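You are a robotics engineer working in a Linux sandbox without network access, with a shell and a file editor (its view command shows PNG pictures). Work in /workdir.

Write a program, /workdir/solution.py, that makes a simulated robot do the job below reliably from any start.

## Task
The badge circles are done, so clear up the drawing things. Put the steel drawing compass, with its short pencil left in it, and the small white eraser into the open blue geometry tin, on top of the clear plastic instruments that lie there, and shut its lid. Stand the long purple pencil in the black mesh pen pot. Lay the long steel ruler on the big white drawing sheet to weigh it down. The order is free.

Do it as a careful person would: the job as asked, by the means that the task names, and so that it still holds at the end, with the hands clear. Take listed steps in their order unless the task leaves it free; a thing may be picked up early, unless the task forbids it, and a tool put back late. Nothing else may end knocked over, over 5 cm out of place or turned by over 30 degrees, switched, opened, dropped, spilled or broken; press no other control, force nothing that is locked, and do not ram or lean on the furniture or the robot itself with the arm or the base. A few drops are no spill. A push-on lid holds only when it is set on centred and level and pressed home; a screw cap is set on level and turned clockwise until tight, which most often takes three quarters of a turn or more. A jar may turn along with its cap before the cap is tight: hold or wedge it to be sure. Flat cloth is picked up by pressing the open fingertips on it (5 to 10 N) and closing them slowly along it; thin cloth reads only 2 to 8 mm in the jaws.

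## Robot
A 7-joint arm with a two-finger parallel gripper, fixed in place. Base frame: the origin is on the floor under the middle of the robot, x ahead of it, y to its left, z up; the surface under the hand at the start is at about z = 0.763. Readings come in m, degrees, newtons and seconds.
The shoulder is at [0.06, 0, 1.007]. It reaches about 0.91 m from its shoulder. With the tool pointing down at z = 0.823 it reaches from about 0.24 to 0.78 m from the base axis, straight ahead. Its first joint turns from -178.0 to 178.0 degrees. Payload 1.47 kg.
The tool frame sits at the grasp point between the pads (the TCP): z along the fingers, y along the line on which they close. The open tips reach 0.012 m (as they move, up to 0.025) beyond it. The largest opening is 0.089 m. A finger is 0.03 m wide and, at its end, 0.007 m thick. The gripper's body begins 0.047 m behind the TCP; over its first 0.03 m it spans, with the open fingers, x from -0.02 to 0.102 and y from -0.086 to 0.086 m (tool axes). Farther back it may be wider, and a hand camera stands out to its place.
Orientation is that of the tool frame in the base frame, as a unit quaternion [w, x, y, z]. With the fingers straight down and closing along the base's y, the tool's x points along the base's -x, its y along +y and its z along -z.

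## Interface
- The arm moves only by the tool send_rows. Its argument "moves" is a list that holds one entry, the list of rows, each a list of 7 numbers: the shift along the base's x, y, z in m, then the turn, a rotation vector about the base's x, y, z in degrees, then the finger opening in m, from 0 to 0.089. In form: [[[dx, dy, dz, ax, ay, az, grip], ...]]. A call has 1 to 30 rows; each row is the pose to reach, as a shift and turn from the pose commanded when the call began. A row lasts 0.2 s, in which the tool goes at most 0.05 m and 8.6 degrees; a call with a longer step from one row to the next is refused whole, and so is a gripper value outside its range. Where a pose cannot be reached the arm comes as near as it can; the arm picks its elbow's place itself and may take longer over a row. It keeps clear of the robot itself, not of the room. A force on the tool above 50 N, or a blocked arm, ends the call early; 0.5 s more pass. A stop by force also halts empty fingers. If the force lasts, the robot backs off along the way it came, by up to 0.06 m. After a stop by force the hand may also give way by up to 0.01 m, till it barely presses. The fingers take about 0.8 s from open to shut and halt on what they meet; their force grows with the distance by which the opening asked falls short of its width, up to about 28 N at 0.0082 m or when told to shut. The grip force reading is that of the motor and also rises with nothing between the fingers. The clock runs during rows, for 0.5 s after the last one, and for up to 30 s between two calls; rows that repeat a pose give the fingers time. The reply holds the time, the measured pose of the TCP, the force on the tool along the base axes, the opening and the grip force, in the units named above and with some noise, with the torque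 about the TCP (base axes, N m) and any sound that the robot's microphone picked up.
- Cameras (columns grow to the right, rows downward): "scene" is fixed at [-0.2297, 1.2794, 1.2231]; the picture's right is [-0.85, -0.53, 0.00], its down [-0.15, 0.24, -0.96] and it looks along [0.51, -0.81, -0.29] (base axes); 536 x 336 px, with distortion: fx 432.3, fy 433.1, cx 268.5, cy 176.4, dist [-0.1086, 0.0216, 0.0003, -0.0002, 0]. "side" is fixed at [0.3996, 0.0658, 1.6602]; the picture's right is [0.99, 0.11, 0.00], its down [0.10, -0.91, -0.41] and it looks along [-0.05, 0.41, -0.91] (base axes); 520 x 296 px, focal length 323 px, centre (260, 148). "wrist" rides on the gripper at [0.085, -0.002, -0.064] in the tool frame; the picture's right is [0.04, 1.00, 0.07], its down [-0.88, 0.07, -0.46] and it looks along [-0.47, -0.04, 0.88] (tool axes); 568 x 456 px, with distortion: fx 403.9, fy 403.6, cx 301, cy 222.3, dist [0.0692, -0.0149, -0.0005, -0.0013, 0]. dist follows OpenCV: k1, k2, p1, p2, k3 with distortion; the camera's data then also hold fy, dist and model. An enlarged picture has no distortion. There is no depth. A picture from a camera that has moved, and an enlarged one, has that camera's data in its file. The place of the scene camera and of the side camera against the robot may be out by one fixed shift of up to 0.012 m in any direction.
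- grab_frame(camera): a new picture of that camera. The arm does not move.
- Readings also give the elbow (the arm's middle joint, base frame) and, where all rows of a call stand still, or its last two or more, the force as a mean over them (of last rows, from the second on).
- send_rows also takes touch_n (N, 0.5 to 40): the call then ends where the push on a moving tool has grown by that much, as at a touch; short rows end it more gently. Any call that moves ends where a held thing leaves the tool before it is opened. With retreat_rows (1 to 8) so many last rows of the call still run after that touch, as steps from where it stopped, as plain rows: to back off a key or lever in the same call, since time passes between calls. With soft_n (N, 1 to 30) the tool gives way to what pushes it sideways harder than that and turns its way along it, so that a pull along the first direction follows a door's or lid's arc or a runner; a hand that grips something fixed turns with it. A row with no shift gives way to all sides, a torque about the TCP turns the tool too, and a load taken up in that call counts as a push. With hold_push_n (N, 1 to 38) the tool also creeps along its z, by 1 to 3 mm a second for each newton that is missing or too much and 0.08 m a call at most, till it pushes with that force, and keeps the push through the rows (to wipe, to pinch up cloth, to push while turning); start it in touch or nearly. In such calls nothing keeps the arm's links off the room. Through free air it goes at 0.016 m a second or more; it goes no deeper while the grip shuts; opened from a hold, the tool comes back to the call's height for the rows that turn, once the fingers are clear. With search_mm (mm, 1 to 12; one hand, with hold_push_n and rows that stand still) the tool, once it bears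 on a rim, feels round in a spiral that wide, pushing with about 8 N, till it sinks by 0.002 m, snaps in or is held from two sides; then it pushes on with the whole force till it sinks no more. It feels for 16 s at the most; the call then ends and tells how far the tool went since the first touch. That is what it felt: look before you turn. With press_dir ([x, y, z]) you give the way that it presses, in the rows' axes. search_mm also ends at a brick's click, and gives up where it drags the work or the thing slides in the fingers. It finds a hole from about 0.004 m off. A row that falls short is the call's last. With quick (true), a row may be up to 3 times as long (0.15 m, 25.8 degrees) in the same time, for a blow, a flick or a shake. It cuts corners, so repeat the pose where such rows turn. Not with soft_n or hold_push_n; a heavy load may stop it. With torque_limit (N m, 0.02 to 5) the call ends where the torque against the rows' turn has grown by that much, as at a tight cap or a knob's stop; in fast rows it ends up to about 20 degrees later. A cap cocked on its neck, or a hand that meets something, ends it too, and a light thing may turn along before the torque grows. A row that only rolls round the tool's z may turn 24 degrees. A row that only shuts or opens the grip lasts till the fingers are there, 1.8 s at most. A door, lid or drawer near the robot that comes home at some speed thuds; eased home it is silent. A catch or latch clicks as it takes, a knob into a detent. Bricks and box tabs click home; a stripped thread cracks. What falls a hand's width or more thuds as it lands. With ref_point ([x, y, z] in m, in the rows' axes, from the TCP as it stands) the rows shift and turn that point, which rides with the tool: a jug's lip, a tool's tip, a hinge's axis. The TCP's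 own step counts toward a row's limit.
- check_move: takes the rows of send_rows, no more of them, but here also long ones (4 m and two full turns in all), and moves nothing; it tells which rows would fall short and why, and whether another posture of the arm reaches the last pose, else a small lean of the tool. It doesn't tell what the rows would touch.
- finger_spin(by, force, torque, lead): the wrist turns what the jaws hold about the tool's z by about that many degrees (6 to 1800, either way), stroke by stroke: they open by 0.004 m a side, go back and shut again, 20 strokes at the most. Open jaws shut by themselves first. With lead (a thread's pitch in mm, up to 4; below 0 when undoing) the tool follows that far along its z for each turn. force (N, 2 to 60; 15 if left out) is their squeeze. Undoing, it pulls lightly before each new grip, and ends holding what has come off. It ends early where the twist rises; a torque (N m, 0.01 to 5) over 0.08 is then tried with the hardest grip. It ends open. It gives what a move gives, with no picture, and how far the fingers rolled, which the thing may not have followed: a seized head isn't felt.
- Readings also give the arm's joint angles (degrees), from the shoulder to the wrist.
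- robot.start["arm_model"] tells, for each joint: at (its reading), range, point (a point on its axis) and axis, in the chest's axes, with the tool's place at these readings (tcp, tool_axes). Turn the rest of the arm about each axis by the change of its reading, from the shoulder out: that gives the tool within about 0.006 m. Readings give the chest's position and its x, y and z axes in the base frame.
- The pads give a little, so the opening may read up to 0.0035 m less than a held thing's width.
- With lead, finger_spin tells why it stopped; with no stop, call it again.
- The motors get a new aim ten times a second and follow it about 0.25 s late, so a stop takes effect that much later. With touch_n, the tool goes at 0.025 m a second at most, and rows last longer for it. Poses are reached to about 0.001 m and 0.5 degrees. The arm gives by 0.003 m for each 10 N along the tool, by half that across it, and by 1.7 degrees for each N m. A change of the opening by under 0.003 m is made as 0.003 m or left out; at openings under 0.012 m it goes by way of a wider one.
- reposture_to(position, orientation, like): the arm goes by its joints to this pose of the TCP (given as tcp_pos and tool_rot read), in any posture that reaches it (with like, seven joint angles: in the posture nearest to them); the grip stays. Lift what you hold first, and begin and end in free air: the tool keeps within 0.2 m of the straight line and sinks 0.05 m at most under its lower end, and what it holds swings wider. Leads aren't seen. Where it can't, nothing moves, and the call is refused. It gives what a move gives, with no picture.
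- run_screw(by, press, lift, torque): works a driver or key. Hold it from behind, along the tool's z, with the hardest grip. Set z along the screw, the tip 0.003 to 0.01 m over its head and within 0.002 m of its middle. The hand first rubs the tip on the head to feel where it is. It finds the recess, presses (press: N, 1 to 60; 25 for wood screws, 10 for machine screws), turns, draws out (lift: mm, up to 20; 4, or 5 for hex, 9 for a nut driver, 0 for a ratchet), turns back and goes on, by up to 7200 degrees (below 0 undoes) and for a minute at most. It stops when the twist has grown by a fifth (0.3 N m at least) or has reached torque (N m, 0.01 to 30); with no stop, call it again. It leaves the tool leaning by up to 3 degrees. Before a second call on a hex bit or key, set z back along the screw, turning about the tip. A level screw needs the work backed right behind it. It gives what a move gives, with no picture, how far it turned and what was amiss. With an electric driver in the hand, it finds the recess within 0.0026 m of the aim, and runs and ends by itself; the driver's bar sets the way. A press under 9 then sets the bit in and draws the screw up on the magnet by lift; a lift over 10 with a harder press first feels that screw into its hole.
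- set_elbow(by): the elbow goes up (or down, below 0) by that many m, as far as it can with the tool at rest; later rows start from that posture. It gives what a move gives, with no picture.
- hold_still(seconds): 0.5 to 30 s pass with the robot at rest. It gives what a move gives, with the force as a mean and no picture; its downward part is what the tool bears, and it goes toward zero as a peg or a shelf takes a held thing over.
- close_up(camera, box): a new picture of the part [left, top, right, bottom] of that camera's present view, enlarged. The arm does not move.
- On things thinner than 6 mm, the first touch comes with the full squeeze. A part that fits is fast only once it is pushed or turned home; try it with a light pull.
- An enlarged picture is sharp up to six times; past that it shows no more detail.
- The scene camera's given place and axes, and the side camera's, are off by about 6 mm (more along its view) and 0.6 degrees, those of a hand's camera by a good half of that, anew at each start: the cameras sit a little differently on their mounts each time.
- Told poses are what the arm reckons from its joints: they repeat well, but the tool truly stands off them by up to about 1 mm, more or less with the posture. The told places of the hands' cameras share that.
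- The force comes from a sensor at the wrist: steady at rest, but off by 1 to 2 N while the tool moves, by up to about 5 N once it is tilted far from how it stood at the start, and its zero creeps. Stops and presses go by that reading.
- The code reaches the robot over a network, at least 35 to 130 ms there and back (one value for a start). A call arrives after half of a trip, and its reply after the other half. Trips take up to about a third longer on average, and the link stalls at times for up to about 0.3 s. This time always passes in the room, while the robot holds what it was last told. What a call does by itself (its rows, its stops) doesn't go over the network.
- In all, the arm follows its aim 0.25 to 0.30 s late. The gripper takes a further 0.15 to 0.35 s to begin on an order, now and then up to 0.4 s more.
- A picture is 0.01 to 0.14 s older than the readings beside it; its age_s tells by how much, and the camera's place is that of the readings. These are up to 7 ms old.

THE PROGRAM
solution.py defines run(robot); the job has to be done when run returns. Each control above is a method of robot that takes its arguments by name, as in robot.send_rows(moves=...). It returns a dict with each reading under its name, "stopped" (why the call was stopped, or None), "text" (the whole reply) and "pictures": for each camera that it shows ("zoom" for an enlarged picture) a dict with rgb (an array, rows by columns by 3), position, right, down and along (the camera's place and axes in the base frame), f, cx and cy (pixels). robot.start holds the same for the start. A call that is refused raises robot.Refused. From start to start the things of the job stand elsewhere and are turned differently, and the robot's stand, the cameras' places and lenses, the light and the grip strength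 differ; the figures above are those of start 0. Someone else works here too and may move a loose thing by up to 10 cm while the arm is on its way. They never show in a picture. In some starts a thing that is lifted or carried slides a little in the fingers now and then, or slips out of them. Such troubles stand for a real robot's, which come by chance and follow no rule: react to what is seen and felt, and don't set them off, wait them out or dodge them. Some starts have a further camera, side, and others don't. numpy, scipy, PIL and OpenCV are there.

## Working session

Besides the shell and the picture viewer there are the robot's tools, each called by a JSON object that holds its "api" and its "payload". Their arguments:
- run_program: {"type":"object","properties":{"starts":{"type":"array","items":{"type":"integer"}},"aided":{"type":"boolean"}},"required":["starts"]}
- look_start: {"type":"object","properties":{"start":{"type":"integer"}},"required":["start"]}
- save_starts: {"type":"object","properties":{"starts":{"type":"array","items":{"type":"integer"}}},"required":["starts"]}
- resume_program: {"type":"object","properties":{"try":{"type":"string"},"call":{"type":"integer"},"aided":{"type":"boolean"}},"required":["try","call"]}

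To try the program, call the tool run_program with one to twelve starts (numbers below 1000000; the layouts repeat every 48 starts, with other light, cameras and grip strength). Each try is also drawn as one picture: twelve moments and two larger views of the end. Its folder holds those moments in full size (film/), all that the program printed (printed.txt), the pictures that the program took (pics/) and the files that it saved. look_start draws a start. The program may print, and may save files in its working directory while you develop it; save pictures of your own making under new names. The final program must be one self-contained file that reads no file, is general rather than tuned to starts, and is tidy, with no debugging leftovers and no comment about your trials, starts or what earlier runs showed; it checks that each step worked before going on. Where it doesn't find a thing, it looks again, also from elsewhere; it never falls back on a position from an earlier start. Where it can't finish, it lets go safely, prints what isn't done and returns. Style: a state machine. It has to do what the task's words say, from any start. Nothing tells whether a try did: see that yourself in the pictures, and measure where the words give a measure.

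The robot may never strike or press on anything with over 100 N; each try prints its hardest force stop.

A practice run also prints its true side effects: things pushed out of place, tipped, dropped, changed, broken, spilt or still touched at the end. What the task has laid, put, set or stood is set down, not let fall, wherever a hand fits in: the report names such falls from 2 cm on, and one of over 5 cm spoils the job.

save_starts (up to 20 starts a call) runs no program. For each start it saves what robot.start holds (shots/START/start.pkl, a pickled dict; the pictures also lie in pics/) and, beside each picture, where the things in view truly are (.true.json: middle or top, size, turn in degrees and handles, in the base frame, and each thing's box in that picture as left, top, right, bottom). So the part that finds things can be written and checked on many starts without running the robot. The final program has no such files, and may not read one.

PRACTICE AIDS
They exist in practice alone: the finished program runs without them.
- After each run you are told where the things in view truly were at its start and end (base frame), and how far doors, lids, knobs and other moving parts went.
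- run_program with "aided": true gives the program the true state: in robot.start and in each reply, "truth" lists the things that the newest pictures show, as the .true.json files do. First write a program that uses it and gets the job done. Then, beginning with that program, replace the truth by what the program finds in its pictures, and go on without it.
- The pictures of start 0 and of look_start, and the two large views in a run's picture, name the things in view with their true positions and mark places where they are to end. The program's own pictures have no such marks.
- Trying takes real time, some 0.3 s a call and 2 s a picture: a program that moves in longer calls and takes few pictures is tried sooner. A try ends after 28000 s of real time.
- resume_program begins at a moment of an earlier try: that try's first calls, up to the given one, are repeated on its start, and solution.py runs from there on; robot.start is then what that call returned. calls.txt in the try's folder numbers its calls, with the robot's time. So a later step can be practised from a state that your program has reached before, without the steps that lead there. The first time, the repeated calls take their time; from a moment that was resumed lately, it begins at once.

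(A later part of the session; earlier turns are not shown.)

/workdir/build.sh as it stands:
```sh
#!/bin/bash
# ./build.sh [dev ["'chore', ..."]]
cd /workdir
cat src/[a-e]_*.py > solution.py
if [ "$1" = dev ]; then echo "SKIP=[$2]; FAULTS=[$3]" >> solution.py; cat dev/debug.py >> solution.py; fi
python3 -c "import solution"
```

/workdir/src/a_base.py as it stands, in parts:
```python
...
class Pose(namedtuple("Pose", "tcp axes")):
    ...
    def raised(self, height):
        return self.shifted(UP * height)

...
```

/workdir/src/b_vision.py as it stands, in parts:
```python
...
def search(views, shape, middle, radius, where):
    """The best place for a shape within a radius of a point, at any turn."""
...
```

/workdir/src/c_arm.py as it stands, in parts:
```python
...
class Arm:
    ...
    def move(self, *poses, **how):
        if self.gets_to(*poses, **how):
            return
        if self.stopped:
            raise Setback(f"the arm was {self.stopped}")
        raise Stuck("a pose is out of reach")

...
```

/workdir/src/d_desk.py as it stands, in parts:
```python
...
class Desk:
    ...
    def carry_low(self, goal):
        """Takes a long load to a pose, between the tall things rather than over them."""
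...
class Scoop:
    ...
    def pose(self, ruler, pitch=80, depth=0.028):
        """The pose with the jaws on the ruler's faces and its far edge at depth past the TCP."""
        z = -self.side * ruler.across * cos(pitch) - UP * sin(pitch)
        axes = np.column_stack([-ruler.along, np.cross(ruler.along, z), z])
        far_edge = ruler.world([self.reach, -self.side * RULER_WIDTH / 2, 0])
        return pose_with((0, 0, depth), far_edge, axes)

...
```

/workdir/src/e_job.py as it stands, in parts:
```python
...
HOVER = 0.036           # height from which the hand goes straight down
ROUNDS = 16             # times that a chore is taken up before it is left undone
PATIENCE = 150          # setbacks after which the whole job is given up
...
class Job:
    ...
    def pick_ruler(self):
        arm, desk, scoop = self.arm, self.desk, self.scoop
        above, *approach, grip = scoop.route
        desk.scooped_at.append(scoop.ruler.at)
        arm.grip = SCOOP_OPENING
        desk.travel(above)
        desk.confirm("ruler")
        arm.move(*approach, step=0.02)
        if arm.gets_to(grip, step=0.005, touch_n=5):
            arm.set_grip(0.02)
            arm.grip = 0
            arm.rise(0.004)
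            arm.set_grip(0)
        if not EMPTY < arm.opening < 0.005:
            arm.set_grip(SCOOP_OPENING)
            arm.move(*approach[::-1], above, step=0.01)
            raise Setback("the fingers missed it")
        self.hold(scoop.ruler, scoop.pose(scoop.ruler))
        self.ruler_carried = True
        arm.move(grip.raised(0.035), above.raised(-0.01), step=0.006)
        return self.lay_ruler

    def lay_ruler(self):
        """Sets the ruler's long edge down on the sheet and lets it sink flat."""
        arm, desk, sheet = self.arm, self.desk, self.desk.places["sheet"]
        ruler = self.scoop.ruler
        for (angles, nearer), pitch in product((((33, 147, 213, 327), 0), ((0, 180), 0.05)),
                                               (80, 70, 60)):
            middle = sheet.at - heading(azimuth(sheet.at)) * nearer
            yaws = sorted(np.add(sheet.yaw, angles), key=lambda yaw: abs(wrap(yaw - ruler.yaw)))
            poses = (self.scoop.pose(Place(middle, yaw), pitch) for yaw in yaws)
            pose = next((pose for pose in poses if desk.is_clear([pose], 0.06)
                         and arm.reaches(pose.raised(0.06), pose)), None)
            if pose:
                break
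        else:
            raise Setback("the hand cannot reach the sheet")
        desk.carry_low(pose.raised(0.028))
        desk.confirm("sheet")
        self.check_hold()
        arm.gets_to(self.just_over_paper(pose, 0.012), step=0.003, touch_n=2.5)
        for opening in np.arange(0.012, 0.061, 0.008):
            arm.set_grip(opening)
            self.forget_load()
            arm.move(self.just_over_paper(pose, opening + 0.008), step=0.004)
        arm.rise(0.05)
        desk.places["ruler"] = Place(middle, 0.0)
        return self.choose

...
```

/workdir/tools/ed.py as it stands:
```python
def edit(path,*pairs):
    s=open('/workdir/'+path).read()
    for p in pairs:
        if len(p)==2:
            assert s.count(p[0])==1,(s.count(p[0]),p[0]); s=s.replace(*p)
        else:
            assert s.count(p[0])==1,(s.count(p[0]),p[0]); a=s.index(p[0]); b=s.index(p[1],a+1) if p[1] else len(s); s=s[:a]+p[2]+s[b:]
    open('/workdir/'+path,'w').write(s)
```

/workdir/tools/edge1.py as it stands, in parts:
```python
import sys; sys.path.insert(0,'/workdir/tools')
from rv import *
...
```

```bash
cd /workdir && python3 - <<'E'
import glob,re,numpy as np
H=[]
for f in sorted(glob.glob('runs/0[23]*/log.txt')):
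    L=open(f).read().split('\n')
    for i,l in enumerate(L):
        if 'confirm sheet' in l:
            m=re.search(r'in hand \[(.*?)\]',L[i-1])
            if m: H.append(np.array(m[1].split(),float))
H=np.array(H); print(len(H)); print(np.sort(H[:,2]).astype(int))
E
grep -l 'left the tool' runs/0[12]*/log.txt runs/030*/log.txt | while read f; do grep -q 'FAULT drop' $f || echo $f $(grep -m1 'left the tool' $f | sed 's/ f \[[^]]*\]//; s/q \[[^]]*\]//' | cut -c1-170); done
```

```text
112
[ 2  4  4  5  5  5  5  5  5  5  5  5  6  6  6  6  6  6  6  6  6  6  6  6
  6  6  6  6  6  6  6  7  7  7  7  7  7  7  7  7  7  7  7  7  7  7  7  7
  7  7  7  7  7  7  7  7  7  7  7  7  7  7  7  7  7  7  7  8  8  8  8  8
  8  8  8  8  8  8  8  8  8  8  8  8  8  8  9  9  9  9  9  9  9  9  9  9
 10 10 11 11 12 12 12 13 13 14 14 14 14 14 15 34]
runs/017_start17/log.txt [179 329s] . send_rows 22 [0.196, 0.323, 0.8354] w 0.0 [0.05, 0.02, 0.0] in hand [81. 25. 71.] stopped in row 1: the held thing left the tool; the commanded pose is
runs/025_start69/log.txt [178 316s] . send_rows 18 [0.3877, 0.5372, 0.8176] w 0.0 [0.0, 0.02, -0.01] in hand [ 43. -50. 47.] stopped in row 18: the held thing left the tool; the commanded p
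runs/025_start76/log.txt [219 356s] . send_rows 13 [0.0705, 0.3169, 0.8142] w 0.0 [-0.08, 0.02, -0.03] in hand [ 73. -15. 52.] stopped in row 11: the held thing left the tool; the commanded
runs/026_start104/log.txt [156 299s] . send_rows 25 [0.4352, 0.1336, 0.8365] w 0.0 [-0.08, 0.04, 0.0] in hand [64. 39. 75.] stopped in row 5: the held thing left the tool; the commanded pose
runs/027_start113/log.txt [165 306s] . send_rows 23 [0.335, 0.7018, 0.8173] w 0.0 [0.04, 0.04, -0.01] in hand [72. 22. 48.] stopped in row 23: the held thing left the tool; the commanded pose
```

```bash
cd /workdir && cat > /tmp/e.py <<'E'
import sys; sys.path.insert(0,'/workdir/tools')
from ed import edit
edit('src/e_job.py',
('ROUNDS = 16 ','RULER_HOVER = 0.028     # height at which the ruler is carried\nROUNDS = 16 '),
('arm.move(grip.raised(0.035), above.raised(-0.01), step=0.006)','arm.move(grip.raised(0.035), self.held.rest.raised(RULER_HOVER), step=0.006)'),
('desk.carry_low(pose.raised(0.028))','desk.carry_low(pose.raised(RULER_HOVER))'))
E
python3 /tmp/e.py && ./build.sh dev "" "'drop ruler'"
```

```text
(no output)
```

{"api": "run_program", "payload": {"starts": [159,162,167,169,170,171,192,193,194,195,196,197], "aided": true}}

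```text
start 159: the program ran to its end; ended at 995 s after 602 calls; force stops 0; side effects: none; picture: runs/040_start159/film.png
truly, at the start (base frame, m): drawing compass middle [0.584, 0.468, 0.762], turned -30.0 degrees; geometry tin inside top [0.521, 0.263, 0.758], turned 158.0 degrees; eraser middle [0.758, 0.292, 0.762], turned -82.0 degrees; geometry tin lid middle [0.499, 0.207, 0.824], turned to 105.9 degrees (shut 0.0, open 115.0); long pencil middle [0.343, 0.447, 0.76], turned 68.0 degrees; pen pot top [0.086, 0.549, 0.76], turned -4.0 degrees; steel ruler middle [0.252, 0.348, 0.757], turned -59.0 degrees; drawing sheet middle [0.435, 0.657, 0.757], its own corners [[0.258, 0.698, 0.757], [0.457, 0.477, 0.757], [0.613, 0.617, 0.757], [0.414, 0.838, 0.757]], 100% lying open; geometry tin middle [0.521, 0.263, 0.767], turned 158.0 degrees; protractor middle [0.558, 0.248, 0.759], turned 160.0 degrees; set square middle [0.472, 0.283, 0.759], turned 158.0 degrees
truly, at the end (base frame, m): geometry tin inside top [0.523, 0.263, 0.758], turned 158.0 degrees; eraser middle [0.583, 0.24, 0.766], turned -111.0 degrees; geometry tin lid middle [0.524, 0.266, 0.779], turned to -0.0 degrees (shut 0.0, open 115.0); long pencil middle [0.059, 0.554, 0.828], turned -42.0 degrees; pen pot top [0.066, 0.543, 0.76], turned -17.0 degrees; steel ruler middle [0.448, 0.663, 0.757], turned -75.0 degrees; drawing sheet middle [0.436, 0.663, 0.757], its own corners [[0.257, 0.698, 0.757], [0.462, 0.483, 0.757], [0.614, 0.628, 0.757], [0.41, 0.843, 0.757]], 100% lying open
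truly, parts that move: geometry tin lid turns from 0 (shut) to 115 (open) degrees: 105.9 at the start, -0 to 110.2 on the way, -0 at the end; right table drawer slides from 0 (shut) to 300 (open) mm: 0 at the start, 0 to 0 on the way, 0 at the end; compass head turns from 0 (shut) to 48 (open) degrees: 11.8 at the start, 11.8 to 11.8 on the way, 11.8 at the end; compass needle leg turns from 6 (shut) to 90 (open) degrees: 23.6 at the start, 23.6 to 23.6 on the way, 23.6 at the end; compass clamp nut turns from 0 (shut) to 180 (open) degrees: 0 at the start, 0 to 0 on the way, 0 at the end; left table drawer slides from 0 (shut) to 300 (open) mm: 0 at the start, 0 to 0 on the way, 0 at the end; glue stick knob turns from 0 (shut) to 180 (open) degrees: -0 at the start, -0 to -0 on the way, -0 at the end
[198 pick_ruler] ruler: the fingers missed it
[264 lay_ruler] ruler: the arm was stopped: the held thing left the tool
[420 lay_ruler] ruler: the arm was stopped in row 14: the held thing left the tool; the commanded pose is now the measured one

start 162: the program ran to its end; ended at 578 s after 347 calls; force stops 0; side effects: none; picture: runs/040_start162/film.png
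truly, at the start (base frame, m): drawing compass middle [0.628, 0.428, 0.767], turned -64.0 degrees; geometry tin inside top [0.582, 0.252, 0.764], turned 93.0 degrees; eraser middle [0.809, 0.265, 0.768], turned -22.0 degrees; geometry tin lid middle [0.527, 0.249, 0.831], turned to 100.0 degrees (shut 0.0, open 115.0); long pencil middle [0.464, 0.375, 0.765], turned 41.0 degrees; pen pot top [0.283, 0.523, 0.766], turned 130.0 degrees; steel ruler middle [0.433, 0.173, 0.762], turned 122.0 degrees; drawing sheet middle [0.487, 0.641, 0.762], its own corners [[0.312, 0.692, 0.762], [0.496, 0.459, 0.762], [0.661, 0.589, 0.762], [0.477, 0.822, 0.762]], 100% lying open; protractor middle [0.584, 0.213, 0.764], turned 95.0 degrees; geometry tin middle [0.582, 0.252, 0.773], turned 93.0 degrees
truly, at the end (base frame, m): drawing compass middle [0.592, 0.238, 0.77], turned 20.0 degrees; geometry tin inside top [0.583, 0.253, 0.764], turned 93.0 degrees; eraser middle [0.58, 0.316, 0.771], turned 3.0 degrees; geometry tin lid middle [0.586, 0.253, 0.784], turned to -0.0 degrees (shut 0.0, open 115.0); long pencil middle [0.277, 0.534, 0.833], turned -46.0 degrees; pen pot top [0.283, 0.523, 0.766], turned 130.0 degrees; steel ruler middle [0.498, 0.643, 0.762], turned 103.0 degrees; drawing sheet middle [0.486, 0.64, 0.762], its own corners [[0.312, 0.692, 0.762], [0.495, 0.458, 0.762], [0.66, 0.588, 0.762], [0.477, 0.821, 0.762]], 100% lying open; pen pot middle [0.283, 0.523, 0.811], turned 130.0 degrees
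truly, parts that move: geometry tin lid turns from 0 (shut) to 115 (open) degrees: 100 at the start, -0 to 110.2 on the way, -0 at the end; compass head turns from 0 (shut) to 48 (open) degrees: 11.8 at the start, 11.8 to 11.8 on the way, 11.8 at the end; compass needle leg turns from 6 (shut) to 90 (open) degrees: 23.6 at the start, 23.6 to 23.6 on the way, 23.6 at the end; compass clamp nut turns from 0 (shut) to 180 (open) degrees: 0 at the start, 0 to 0 on the way, 0 at the end; silver safety pin point turns from 0 (shut) to 28 (open) degrees: 0 at the start, 0 to 0 on the way, 0 at the end
[210 lay_ruler] ruler: the arm was stopped: the held thing left the tool

start 167: the program ran to its end; ended at 671 s after 382 calls; force stops 0; side effects: none; picture: runs/040_start167/film.png
truly, at the start (base frame, m): drawing compass middle [0.656, 0.408, 0.766], turned -68.0 degrees; geometry tin inside top [0.532, 0.207, 0.762], turned 107.0 degrees; eraser middle [0.764, 0.188, 0.767], turned 71.0 degrees; geometry tin lid middle [0.484, 0.192, 0.83], turned to 94.6 degrees (shut 0.0, open 115.0); long pencil middle [0.428, 0.32, 0.764], turned -111.0 degrees; pen pot top [0.351, 0.479, 0.765], turned -37.0 degrees; steel ruler middle [0.333, 0.263, 0.761], turned -55.0 degrees; drawing sheet middle [0.527, 0.596, 0.761], its own corners [[0.353, 0.648, 0.761], [0.536, 0.414, 0.761], [0.701, 0.543, 0.761], [0.518, 0.777, 0.761]], 100% lying open; pen pot middle [0.351, 0.479, 0.81], turned -37.0 degrees
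truly, at the end (base frame, m): drawing compass middle [0.547, 0.192, 0.769], turned 35.0 degrees; geometry tin inside top [0.533, 0.207, 0.762], turned 107.0 degrees; eraser middle [0.515, 0.269, 0.77], turned 18.0 degrees; geometry tin lid middle [0.536, 0.208, 0.783], turned to -0.0 degrees (shut 0.0, open 115.0); long pencil middle [0.336, 0.498, 0.841], turned 129.0 degrees; pen pot top [0.351, 0.479, 0.765], turned -37.0 degrees; steel ruler middle [0.538, 0.599, 0.761], turned -78.0 degrees; drawing sheet middle [0.529, 0.599, 0.761], its own corners [[0.355, 0.65, 0.761], [0.538, 0.417, 0.761], [0.703, 0.547, 0.761], [0.52, 0.78, 0.761]], 100% lying open; pen pot middle [0.351, 0.479, 0.81], turned -37.0 degrees; set square middle [0.517, 0.258, 0.763], turned 107.0 degrees
truly, parts that move: geometry tin lid turns from 0 (shut) to 115 (open) degrees: 94.6 at the start, -0 to 110.5 on the way, -0 at the end; left table drawer slides from 0 (shut) to 300 (open) mm: 0 at the start, 0 to 0 on the way, 0 at the end; compass head turns from 0 (shut) to 48 (open) degrees: 11.8 at the start, 11.8 to 11.8 on the way, 11.8 at the end; compass needle leg turns from 6 (shut) to 90 (open) degrees: 23.6 at the start, 23.6 to 23.6 on the way, 23.6 at the end; compass clamp nut turns from 0 (shut) to 180 (open) degrees: 0 at the start, 0 to 0 on the way, 0 at the end; right table drawer slides from 0 (shut) to 300 (open) mm: 0 at the start, 0 to 0 on the way, 0 at the end
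[212 lay_ruler] ruler: the arm was stopped: the held thing left the tool

start 169: the program ran to its end; ended at 584 s after 343 calls; force stops 0; side effects: none; picture: runs/040_start169/film.png
truly, at the start (base frame, m): drawing compass middle [0.591, 0.425, 0.769], turned -30.0 degrees; geometry tin inside top [0.519, 0.257, 0.766], turned 119.0 degrees; eraser middle [0.771, 0.265, 0.77], turned 97.0 degrees; geometry tin lid middle [0.463, 0.226, 0.83], turned to 111.1 degrees (shut 0.0, open 115.0); long pencil middle [0.381, 0.342, 0.767], turned 58.0 degrees; pen pot top [0.19, 0.526, 0.768], turned 91.0 degrees; steel ruler middle [0.232, 0.362, 0.764], turned 129.0 degrees; drawing sheet middle [0.445, 0.632, 0.764], its own corners [[0.268, 0.675, 0.764], [0.464, 0.451, 0.764], [0.622, 0.59, 0.764], [0.426, 0.813, 0.764]], 100% lying open; pen pot middle [0.19, 0.526, 0.813], turned 91.0 degrees
truly, at the end (base frame, m): drawing compass middle [0.535, 0.247, 0.772], turned 46.0 degrees; geometry tin inside top [0.52, 0.257, 0.766], turned 119.0 degrees; eraser middle [0.491, 0.314, 0.773], turned -151.0 degrees; geometry tin lid middle [0.522, 0.259, 0.786], turned to -0.0 degrees (shut 0.0, open 115.0); long pencil middle [0.179, 0.531, 0.835], turned -31.0 degrees; pen pot top [0.19, 0.526, 0.768], turned 91.0 degrees; steel ruler middle [0.457, 0.634, 0.765], turned 104.0 degrees; drawing sheet middle [0.442, 0.632, 0.764], its own corners [[0.266, 0.675, 0.764], [0.46, 0.451, 0.764], [0.619, 0.588, 0.764], [0.424, 0.813, 0.764]], 100% lying open; pen pot middle [0.19, 0.526, 0.813], turned 91.0 degrees; set square middle [0.494, 0.304, 0.766], turned 119.0 degrees
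truly, parts that move: geometry tin lid turns from 0 (shut) to 115 (open) degrees: 111.1 at the start, -0 to 111.1 on the way, -0 at the end; compass head turns from 0 (shut) to 48 (open) degrees: 11.8 at the start, 11.8 to 11.8 on the way, 11.8 at the end; compass needle leg turns from 6 (shut) to 90 (open) degrees: 23.6 at the start, 23.6 to 23.6 on the way, 23.6 at the end; compass clamp nut turns from 0 (shut) to 180 (open) degrees: 0 at the start, 0 to 0 on the way, 0 at the end; glue stick knob turns from 0 (shut) to 180 (open) degrees: -0 at the start, -0 to -0 on the way, -0 at the end
[202 lay_ruler] ruler: the arm was stopped: the held thing left the tool

start 170: the program ran to its end; ended at 633 s after 410 calls; force stops 0; side effects: none; picture: runs/040_start170/film.png
truly, at the start (base frame, m): drawing compass middle [0.597, 0.418, 0.767], turned -27.0 degrees; geometry tin inside top [0.479, 0.158, 0.763], turned 143.0 degrees; eraser middle [0.745, 0.261, 0.767], turned 95.0 degrees; geometry tin lid middle [0.446, 0.115, 0.83], turned to 100.0 degrees (shut 0.0, open 115.0); long pencil middle [0.365, 0.339, 0.765], turned 11.0 degrees; pen pot top [0.129, 0.577, 0.765], turned -49.0 degrees; steel ruler middle [0.158, 0.373, 0.762], turned 139.0 degrees; drawing sheet middle [0.439, 0.617, 0.761], its own corners [[0.261, 0.656, 0.761], [0.461, 0.436, 0.761], [0.616, 0.578, 0.761], [0.416, 0.797, 0.761]], 100% lying open; set square middle [0.437, 0.191, 0.764], turned 143.0 degrees; geometry tin middle [0.479, 0.158, 0.772], turned 143.0 degrees; protractor middle [0.51, 0.135, 0.764], turned 145.0 degrees; compass head middle [0.561, 0.4, 0.767], turned to 11.8 degrees (shut 0.0, open 48.0); compass needle leg middle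 [0.582, 0.434, 0.765], turned to 23.6 degrees (shut 6.0, open 90.0); short pencil middle [0.614, 0.423, 0.767], turned 48.0 degrees; compass clamp nut middle [0.631, 0.43, 0.767], turned to 0.0 degrees (shut 0.0, open 180.0)
truly, at the end (base frame, m): drawing compass middle [0.466, 0.167, 0.77], turned -109.0 degrees; geometry tin inside top [0.48, 0.159, 0.763], turned 143.0 degrees; eraser middle [0.531, 0.123, 0.771], turned 53.0 degrees; geometry tin lid middle [0.482, 0.161, 0.784], turned to -0.0 degrees (shut 0.0, open 115.0); long pencil middle [0.117, 0.581, 0.832], turned -22.0 degrees; pen pot top [0.129, 0.577, 0.765], turned -49.0 degrees; steel ruler middle [0.449, 0.618, 0.762], turned 109.0 degrees; drawing sheet middle [0.433, 0.612, 0.761], its own corners [[0.253, 0.641, 0.761], [0.465, 0.433, 0.761], [0.612, 0.583, 0.761], [0.401, 0.791, 0.761]], 100% lying open; pen pot middle [0.129, 0.577, 0.81], turned -49.0 degrees
truly, parts that move: geometry tin lid turns from 0 (shut) to 115 (open) degrees: 100 at the start, -0 to 110.2 on the way, -0 at the end; compass head turns from 0 (shut) to 48 (open) degrees: 11.8 at the start, 11.8 to 11.8 on the way, 11.8 at the end; compass needle leg turns from 6 (shut) to 90 (open) degrees: 23.6 at the start, 23.6 to 23.6 on the way, 23.6 at the end; compass clamp nut turns from 0 (shut) to 180 (open) degrees: 0 at the start, 0 to 0 on the way, 0 at the end; glue stick knob turns from 0 (shut) to 180 (open) degrees: -0 at the start, -0 to -0 on the way, -0 at the end; silver safety pin point turns from 0 (shut) to 28 (open) degrees: 0 at the start, 0 to 0 on the way, 0 at the end; stapler arm turns from 0 (shut) to 6 (open) degrees: -0 at the start, -0 to -0 on the way, -0 at the end
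[215 lay_ruler] ruler: the arm was stopped: the held thing left the tool

start 171: the program ran to its end; ended at 657 s after 389 calls; force stops 0; side effects: none; picture: runs/040_start171/film.png
truly, at the start (base frame, m): drawing compass middle [0.658, 0.013, 0.771], turned -90.0 degrees; geometry tin inside top [0.466, -0.191, 0.767], turned 59.0 degrees; eraser middle [0.617, -0.243, 0.771], turned 143.0 degrees; geometry tin lid middle [0.427, -0.168, 0.835], turned to 88.5 degrees (shut 0.0, open 115.0); long pencil middle [0.48, 0.038, 0.769], turned 137.0 degrees; pen pot top [0.455, 0.22, 0.769], turned -132.0 degrees; steel ruler middle [0.351, 0.044, 0.766], turned -82.0 degrees; drawing sheet middle [0.664, 0.267, 0.765], its own corners [[0.548, 0.407, 0.765], [0.572, 0.111, 0.765], [0.781, 0.128, 0.765], [0.757, 0.424, 0.765]], 100% lying open; protractor middle [0.446, -0.225, 0.768], turned 61.0 degrees; geometry tin middle [0.466, -0.191, 0.776], turned 59.0 degrees; set square middle [0.493, -0.146, 0.768], turned 59.0 degrees; large paper disc middle [0.666, -0.339, 0.765], its own corners [[0.635, -0.314, 0.765], [0.641, -0.37, 0.765], [0.697, -0.364, 0.765], [0.691, -0.308, 0.765]], 100% lying open; right table drawer middle [0.551, -0.377, 0.67], slid to 0.0 (shut 0.0, open 0.3); medium paper disc middle [0.671, -0.429, 0.765], its own corners [[0.642, -0.42, 0.765], [0.661, -0.458, 0.765], [0.699, -0.439, 0.765], [0.68, -0.401, 0.765]], 100% lying open; short pencil middle [0.671, 0.0, 0.771], turned -14.0 degrees; compass head middle [0.626, 0.037, 0.771], turned to 11.8 degrees (shut 0.0, open 48.0)
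truly, at the end (base frame, m): drawing compass middle [0.464, -0.209, 0.774], turned -12.0 degrees; geometry tin inside top [0.466, -0.191, 0.767], turned 59.0 degrees; eraser middle [0.499, -0.138, 0.774], turned 150.0 degrees; geometry tin lid middle [0.469, -0.193, 0.788], turned to -0.0 degrees (shut 0.0, open 115.0); long pencil middle [0.452, 0.244, 0.846], turned 100.0 degrees; pen pot top [0.455, 0.22, 0.769], turned -132.0 degrees; steel ruler middle [0.676, 0.259, 0.766], turned -111.0 degrees; drawing sheet middle [0.663, 0.267, 0.765], its own corners [[0.543, 0.404, 0.765], [0.574, 0.109, 0.766], [0.782, 0.13, 0.765], [0.752, 0.426, 0.765]], 100% lying open; pen pot middle [0.455, 0.22, 0.814], turned -132.0 degrees
truly, parts that move: geometry tin lid turns from 0 (shut) to 115 (open) degrees: 88.5 at the start, -0 to 111 on the way, -0 at the end; right table drawer slides from 0 (shut) to 300 (open) mm: 0 at the start, 0 to 0 on the way, 0 at the end; compass head turns from 0 (shut) to 48 (open) degrees: 11.8 at the start, 11.8 to 11.8 on the way, 11.8 at the end; left table drawer slides from 0 (shut) to 300 (open) mm: 0 at the start, 0 to 0 on the way, 0 at the end; compass needle leg turns from 6 (shut) to 90 (open) degrees: 23.6 at the start, 23.6 to 23.6 on the way, 23.6 at the end; compass clamp nut turns from 0 (shut) to 180 (open) degrees: 0 at the start, 0 to 0 on the way, 0 at the end
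[223 lay_ruler] ruler: the arm was stopped: the held thing left the tool

start 192: the program ran to its end; ended at 401 s after 228 calls; force stops 0; side effects: steel ruler was let fall 4 cm into its place; picture: runs/040_start192/film.png
truly, at the start (base frame, m): drawing compass middle [0.536, 0.48, 0.756], turned -65.0 degrees; geometry tin inside top [0.493, 0.249, 0.752], turned 129.0 degrees; eraser middle [0.607, 0.299, 0.756], turned 153.0 degrees; geometry tin lid middle [0.455, 0.218, 0.82], turned to 93.0 degrees (shut 0.0, open 115.0); long pencil middle [0.309, 0.416, 0.754], turned 167.0 degrees; pen pot top [0.127, 0.443, 0.754], turned -159.0 degrees; steel ruler middle [0.33, 0.252, 0.751], turned 132.0 degrees; drawing sheet middle [0.394, 0.663, 0.75], its own corners [[0.216, 0.699, 0.75], [0.42, 0.483, 0.75], [0.573, 0.627, 0.75], [0.369, 0.843, 0.75]], 100% lying open; pen pot middle [0.127, 0.443, 0.799], turned -159.0 degrees; set square middle [0.46, 0.29, 0.753], turned 129.0 degrees; left table drawer middle [0.271, 0.529, 0.655], slid to 0.0 (shut 0.0, open 0.3); geometry tin middle [0.493, 0.249, 0.761], turned 129.0 degrees
truly, at the end (base frame, m): drawing compass middle [0.482, 0.261, 0.759], turned -123.0 degrees; geometry tin inside top [0.494, 0.25, 0.752], turned 129.0 degrees; eraser middle [0.536, 0.201, 0.76], turned -141.0 degrees; geometry tin lid middle [0.497, 0.252, 0.773], turned to -0.0 degrees (shut 0.0, open 115.0); long pencil middle [0.115, 0.452, 0.824], turned 150.0 degrees; pen pot top [0.127, 0.443, 0.754], turned -159.0 degrees; steel ruler middle [0.368, 0.645, 0.751], turned -150.0 degrees; drawing sheet middle [0.395, 0.662, 0.75], its own corners [[0.217, 0.699, 0.75], [0.419,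 0.482, 0.75], [0.573, 0.625, 0.75], [0.37, 0.842, 0.75]], 100% lying open; pen pot middle [0.127, 0.443, 0.799], turned -159.0 degrees
truly, parts that move: geometry tin lid turns from 0 (shut) to 115 (open) degrees: 93 at the start, -0 to 110.8 on the way, -0 at the end; left table drawer slides from 0 (shut) to 300 (open) mm: 0 at the start, 0 to 0 on the way, 0 at the end; compass head turns from 0 (shut) to 48 (open) degrees: 11.8 at the start, 11.8 to 11.8 on the way, 11.8 at the end; compass needle leg turns from 6 (shut) to 90 (open) degrees: 23.6 at the start, 23.6 to 23.6 on the way, 23.6 at the end; compass clamp nut turns from 0 (shut) to 180 (open) degrees: 0 at the start, 0 to 0 on the way, 0 at the end
[221 lay_ruler] ruler: the arm was stopped: the held thing left the tool

start 193: the program ran to its end; ended at 612 s after 350 calls; force stops 0; side effects: none; picture: runs/040_start193/film.png
truly, at the start (base frame, m): drawing compass middle [0.522, 0.473, 0.771], turned -47.0 degrees; geometry tin inside top [0.507, 0.229, 0.767], turned 58.0 degrees; eraser middle [0.707, 0.289, 0.771], turned 88.0 degrees; geometry tin lid middle [0.465, 0.255, 0.835], turned to 92.9 degrees (shut 0.0, open 115.0); long pencil middle [0.398, 0.364, 0.769], turned 29.0 degrees; pen pot top [0.249, 0.42, 0.769], turned -51.0 degrees; steel ruler middle [0.236, 0.297, 0.766], turned -46.0 degrees; drawing sheet middle [0.372, 0.648, 0.765], its own corners [[0.193, 0.68, 0.765], [0.401, 0.469, 0.765], [0.551, 0.616, 0.765], [0.342, 0.828, 0.765]], 100% lying open; pen pot middle [0.249, 0.42, 0.814], turned -51.0 degrees; protractor middle [0.486, 0.196, 0.768], turned 60.0 degrees; geometry tin middle [0.507, 0.229, 0.776], turned 58.0 degrees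; compass head middle [0.483, 0.468, 0.771], turned to 11.8 degrees (shut 0.0, open 48.0); set square middle [0.535, 0.274, 0.768], turned 58.0 degrees
truly, at the end (base frame, m): drawing compass middle [0.506, 0.212, 0.774], turned -14.0 degrees; geometry tin inside top [0.507, 0.23, 0.767], turned 58.0 degrees; eraser middle [0.541, 0.284, 0.774], turned -31.0 degrees; geometry tin lid middle [0.51, 0.228, 0.788], turned to -0.0 degrees (shut 0.0, open 115.0); long pencil middle [0.242, 0.43, 0.836], turned -47.0 degrees; pen pot top [0.249, 0.42, 0.769], turned -51.0 degrees; steel ruler middle [0.376, 0.666, 0.766], turned -18.0 degrees; drawing sheet middle [0.371, 0.651, 0.765], its own corners [[0.192, 0.683, 0.765], [0.401, 0.472, 0.765], [0.55, 0.619, 0.765], [0.341, 0.83, 0.765]], 100% lying open; pen pot middle [0.249, 0.42, 0.814], turned -51.0 degrees
truly, parts that move: geometry tin lid turns from 0 (shut) to 115 (open) degrees: 92.9 at the start, -0 to 110.7 on the way, -0 at the end; compass head turns from 0 (shut) to 48 (open) degrees: 11.8 at the start, 11.8 to 11.8 on the way, 11.8 at the end; right table drawer slides from 0 (shut) to 300 (open) mm: 0 at the start, 0 to 0 on the way, 0 at the end; compass needle leg turns from 6 (shut) to 90 (open) degrees: 23.6 at the start, 23.6 to 23.6 on the way, 23.6 at the end; compass clamp nut turns from 0 (shut) to 180 (open) degrees: 0 at the start, 0 to 0 on the way, 0 at the end; left table drawer slides from 0 (shut) to 300 (open) mm: 0 at the start, 0 to 0 on the way, 0 at the end; glue stick knob turns from 0 (shut) to 180 (open) degrees: -0 at the start, -0 to -0 on the way, -0 at the end
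[212 lay_ruler] ruler: the arm was stopped: the held thing left the tool

start 194: the program ran to its end; ended at 395 s after 232 calls; force stops 0; side effects: steel ruler was let fall 3 cm into its place; picture: runs/040_start194/film.png
truly, at the start (base frame, m): drawing compass middle [0.46, 0.502, 0.763], turned -43.0 degrees; geometry tin inside top [0.388, 0.319, 0.76], turned 143.0 degrees; eraser middle [0.671, 0.376, 0.764], turned 77.0 degrees; geometry tin lid middle [0.353, 0.271, 0.826], turned to 105.2 degrees (shut 0.0, open 115.0); long pencil middle [0.256, 0.402, 0.762], turned 54.0 degrees; pen pot top [0.021, 0.466, 0.762], turned -153.0 degrees; steel ruler middle [0.204, 0.302, 0.758], turned -33.0 degrees; drawing sheet middle [0.278, 0.677, 0.758], its own corners [[0.097, 0.694, 0.758], [0.322, 0.5, 0.758], [0.459, 0.659, 0.758], [0.234, 0.853, 0.758]], 100% lying open; pen pot middle [0.021, 0.466, 0.807], turned -153.0 degrees; left table drawer middle [0.17, 0.531, 0.663], slid to 0.0 (shut 0.0, open 0.3); paper offcut middle [0.029, 0.817, 0.758], its own corners [[-0.01, 0.815, 0.758], [0.063, 0.797, 0.758], [0.069, 0.82, 0.758], [-0.004, 0.838, 0.758]], 100% lying open
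truly, at the end (base frame, m): drawing compass middle [0.374, 0.328, 0.767], turned -107.0 degrees; geometry tin inside top [0.388, 0.319, 0.76], turned 143.0 degrees; eraser middle [0.439, 0.283, 0.767], turned 54.0 degrees; geometry tin lid middle [0.39, 0.322, 0.781], turned to -0.0 degrees (shut 0.0, open 115.0); long pencil middle [0.009, 0.468, 0.83], turned -16.0 degrees; pen pot top [0.021, 0.466, 0.762], turned -153.0 degrees; steel ruler middle [0.225, 0.674, 0.759], turned 35.0 degrees; drawing sheet middle [0.278, 0.677, 0.758], its own corners [[0.097, 0.694, 0.758], [0.322, 0.5, 0.758], [0.459, 0.659, 0.758], [0.234, 0.853, 0.758]], 100% lying open; pen pot middle [0.021, 0.466, 0.807], turned -153.0 degrees; compass head middle [0.35, 0.36, 0.767], turned to 11.8 degrees (shut 0.0, open 48.0); set square middle [0.346, 0.351, 0.761], turned 143.0 degrees; compass needle leg middle [0.387, 0.345, 0.765], turned to 23.6 degrees (shut 6.0, open 90.0)
truly, parts that move: geometry tin lid turns from 0 (shut) to 115 (open) degrees: 105.2 at the start, -0 to 110.4 on the way, -0 at the end; left table drawer slides from 0 (shut) to 300 (open) mm: 0 at the start, 0 to 0 on the way, 0 at the end; right table drawer slides from 0 (shut) to 300 (open) mm: 0 at the start, 0 to 0 on the way, 0 at the end; compass head turns from 0 (shut) to 48 (open) degrees: 11.8 at the start, 11.8 to 11.8 on the way, 11.8 at the end; compass needle leg turns from 6 (shut) to 90 (open) degrees: 23.6 at the start, 23.6 to 23.6 on the way, 23.6 at the end; compass clamp nut turns from 0 (shut) to 180 (open) degrees: 0 at the start, 0 to 0 on the way, 0 at the end; glue stick knob turns from 0 (shut) to 180 (open) degrees: -0 at the start, -0 to -0 on the way, -0 at the end; silver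 safety pin point turns from 0 (shut) to 28 (open) degrees: 0 at the start, 0 to 0 on the way, 0 at the end
[225 lay_ruler] ruler: the arm was stopped: the held thing left the tool

start 195: the program ran to its end; ended at 386 s after 204 calls; force stops 0; side effects: steel ruler was let fall 5 cm into its place; picture: runs/040_start195/film.png
truly, at the start (base frame, m): drawing compass middle [0.496, 0.553, 0.761], turned -41.0 degrees; geometry tin inside top [0.506, 0.307, 0.758], turned 112.0 degrees; eraser middle [0.664, 0.36, 0.762], turned 79.0 degrees; geometry tin lid middle [0.462, 0.289, 0.826], turned to 91.6 degrees (shut 0.0, open 115.0); long pencil middle [0.308, 0.438, 0.759], turned -69.0 degrees; pen pot top [0.045, 0.668, 0.76], turned -71.0 degrees; steel ruler middle [0.224, 0.402, 0.756], turned -36.0 degrees; drawing sheet middle [0.329, 0.737, 0.756], its own corners [[0.148, 0.755, 0.756], [0.373, 0.561, 0.756], [0.51, 0.72, 0.756], [0.285, 0.914, 0.756]], 100% lying open; set square middle [0.485, 0.356, 0.759], turned 112.0 degrees; pen pot middle [0.045, 0.668, 0.805], turned -71.0 degrees; geometry tin middle [0.506, 0.307, 0.767], turned 112.0 degrees
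truly, at the end (base frame, m): drawing compass middle [0.523, 0.295, 0.765], turned 40.0 degrees; geometry tin inside top [0.507, 0.308, 0.758], turned 112.0 degrees; eraser middle [0.485, 0.367, 0.765], turned 22.0 degrees; geometry tin lid middle [0.51, 0.309, 0.779], turned to -0.0 degrees (shut 0.0, open 115.0); long pencil middle [0.022, 0.676, 0.837], turned 162.0 degrees; pen pot top [0.044, 0.668, 0.76], turned -72.0 degrees; steel ruler middle [0.309, 0.668, 0.757], turned -75.0 degrees; drawing sheet middle [0.33, 0.737, 0.756], its own corners [[0.149, 0.754, 0.756], [0.375, 0.561, 0.756], [0.511, 0.721, 0.756], [0.285, 0.914, 0.756]], 100% lying open; pen pot middle [0.044, 0.668, 0.805], turned -72.0 degrees; left table drawer middle [0.22, 0.591, 0.661], slid to 0.0 (shut 0.0, open 0.3)
truly, parts that move: geometry tin lid turns from 0 (shut) to 115 (open) degrees: 91.6 at the start, -0 to 109.4 on the way, -0 at the end; right table drawer slides from 0 (shut) to 300 (open) mm: 0 at the start, 0 to 0 on the way, 0 at the end; compass head turns from 0 (shut) to 48 (open) degrees: 11.8 at the start, 11.8 to 11.8 on the way, 11.8 at the end; compass needle leg turns from 6 (shut) to 90 (open) degrees: 23.6 at the start, 23.6 to 23.6 on the way, 23.6 at the end; compass clamp nut turns from 0 (shut) to 180 (open) degrees: 0 at the start, 0 to 0 on the way, 0 at the end; left table drawer slides from 0 (shut) to 300 (open) mm: 0 at the start, 0 to 0 on the way, 0 at the end
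[198 lay_ruler] ruler: the arm was stopped: the held thing left the tool

start 196: the program ran to its end; ended at 408 s after 233 calls; force stops 0; side effects: steel ruler was let fall 4 cm into its place; picture: runs/040_start196/film.png
truly, at the start (base frame, m): drawing compass middle [0.535, 0.464, 0.762], turned -50.0 degrees; geometry tin inside top [0.484, 0.233, 0.759], turned 149.0 degrees; eraser middle [0.629, 0.321, 0.763], turned -179.0 degrees; geometry tin lid middle [0.458, 0.192, 0.827], turned to 92.3 degrees (shut 0.0, open 115.0); long pencil middle [0.364, 0.344, 0.761], turned 83.0 degrees; pen pot top [0.098, 0.48, 0.761], turned 163.0 degrees; steel ruler middle [0.277, 0.313, 0.757], turned 127.0 degrees; drawing sheet middle [0.364, 0.647, 0.757], its own corners [[0.185, 0.679, 0.757], [0.394, 0.467, 0.757], [0.544, 0.615, 0.757], [0.335, 0.826, 0.757]], 100% lying open; geometry tin middle [0.484, 0.233, 0.768], turned 149.0 degrees; protractor middle [0.517, 0.213, 0.76], turned 151.0 degrees; set square middle [0.438, 0.261, 0.76], turned 149.0 degrees
truly, at the end (base frame, m): drawing compass middle [0.469, 0.241, 0.766], turned -104.0 degrees; geometry tin inside top [0.485, 0.234, 0.759], turned 148.0 degrees; eraser middle [0.541, 0.202, 0.766], turned -122.0 degrees; geometry tin lid middle [0.487, 0.236, 0.78], turned to -0.0 degrees (shut 0.0, open 115.0); long pencil middle [0.087, 0.485, 0.828], turned -25.0 degrees; pen pot top [0.098, 0.48, 0.761], turned 163.0 degrees; steel ruler middle [0.325, 0.588, 0.758], turned 97.0 degrees; drawing sheet middle [0.365, 0.647, 0.757], its own corners [[0.186, 0.68, 0.757], [0.394, 0.468, 0.757], [0.544, 0.615, 0.757], [0.336, 0.827, 0.757]], 100% lying open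; pen pot middle [0.098, 0.48, 0.806], turned 163.0 degrees; compass head middle [0.444, 0.271, 0.766], turned to 11.8 degrees (shut 0.0, open 48.0); set square middle [0.441, 0.262, 0.76], turned 148.0 degrees; compass needle leg middle [0.481, 0.259, 0.764], turned to 23.6 degrees (shut 6.0, open 90.0); short pencil middle [0.478, 0.225, 0.766], turned -29.0 degrees; geometry tin middle [0.485, 0.234, 0.768], turned 148.0 degrees
truly, parts that move: geometry tin lid turns from 0 (shut) to 115 (open) degrees: 92.3 at the start, -0 to 110.3 on the way, -0 at the end; compass head turns from 0 (shut) to 48 (open) degrees: 11.8 at the start, 11.8 to 11.8 on the way, 11.8 at the end; compass needle leg turns from 6 (shut) to 90 (open) degrees: 23.6 at the start, 23.6 to 23.6 on the way, 23.6 at the end; compass clamp nut turns from 0 (shut) to 180 (open) degrees: 0 at the start, 0 to 0 on the way, 0 at the end
[217 lay_ruler] ruler: the arm was stopped: the held thing left the tool

start 197: the program ran to its end; ended at 558 s after 326 calls; force stops 0; side effects: none; picture: runs/040_start197/film.png
truly, at the start (base frame, m): drawing compass middle [0.627, 0.431, 0.769], turned -68.0 degrees; geometry tin inside top [0.594, 0.186, 0.766], turned 107.0 degrees; eraser middle [0.722, 0.226, 0.77], turned 102.0 degrees; geometry tin lid middle [0.533, 0.168, 0.83], turned to 111.0 degrees (shut 0.0, open 115.0); long pencil middle [0.361, 0.387, 0.767], turned 107.0 degrees; pen pot top [0.283, 0.528, 0.768], turned -92.0 degrees; steel ruler middle [0.31, 0.285, 0.764], turned -48.0 degrees; drawing sheet middle [0.477, 0.627, 0.764], its own corners [[0.303, 0.678, 0.764], [0.488, 0.446, 0.764], [0.652, 0.576, 0.764], [0.467, 0.809, 0.764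]], 100% lying open; protractor middle [0.605, 0.149, 0.767], turned 109.0 degrees; geometry tin middle [0.594, 0.186, 0.775], turned 107.0 degrees; set square middle [0.579, 0.237, 0.767], turned 107.0 degrees
truly, at the end (base frame, m): drawing compass middle [0.61, 0.174, 0.773], turned 35.0 degrees; geometry tin inside top [0.595, 0.187, 0.766], turned 107.0 degrees; eraser middle [0.578, 0.248, 0.773], turned 17.0 degrees; geometry tin lid middle [0.598, 0.188, 0.787], turned to -0.0 degrees (shut 0.0, open 115.0); long pencil middle [0.273, 0.535, 0.835], turned -40.0 degrees; pen pot top [0.283, 0.528, 0.768], turned -92.0 degrees; steel ruler middle [0.491, 0.627, 0.765], turned -75.0 degrees; drawing sheet middle [0.477, 0.625, 0.764], its own corners [[0.301, 0.67, 0.764], [0.493, 0.444, 0.764], [0.653, 0.58, 0.764], [0.461, 0.806, 0.764]], 100% lying open; pen pot middle [0.283, 0.528, 0.813], turned -92.0 degrees
truly, parts that move: geometry tin lid turns from 0 (shut) to 115 (open) degrees: 111 at the start, -0 to 111 on the way, -0 at the end; right table drawer slides from 0 (shut) to 300 (open) mm: 0 at the start, 0 to 0 on the way, 0 at the end; compass head turns from 0 (shut) to 48 (open) degrees: 11.8 at the start, 11.8 to 11.8 on the way, 11.8 at the end; compass needle leg turns from 6 (shut) to 90 (open) degrees: 23.6 at the start, 23.6 to 23.6 on the way, 23.6 at the end; compass clamp nut turns from 0 (shut) to 180 (open) degrees: 0 at the start, 0 to 0 on the way, 0 at the end; left table drawer slides from 0 (shut) to 300 (open) mm: 0 at the start, 0 to 0 on the way, 0 at the end
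[192 lay_ruler] ruler: the arm was stopped: the held thing left the tool
```

```bash
cd /workdir && wc -l src/*.py && cat build.sh
```

```text
  172 src/a_base.py
  398 src/b_vision.py
  127 src/c_arm.py
  347 src/d_desk.py
  435 src/e_job.py
 1479 total
#!/bin/bash
# ./build.sh [dev ["'chore', ..."]]
cd /workdir
cat src/[a-e]_*.py > solution.py
if [ "$1" = dev ]; then echo "SKIP=[$2]; FAULTS=[$3]" >> solution.py; cat dev/debug.py >> solution.py; fi
python3 -c "import solution"
```

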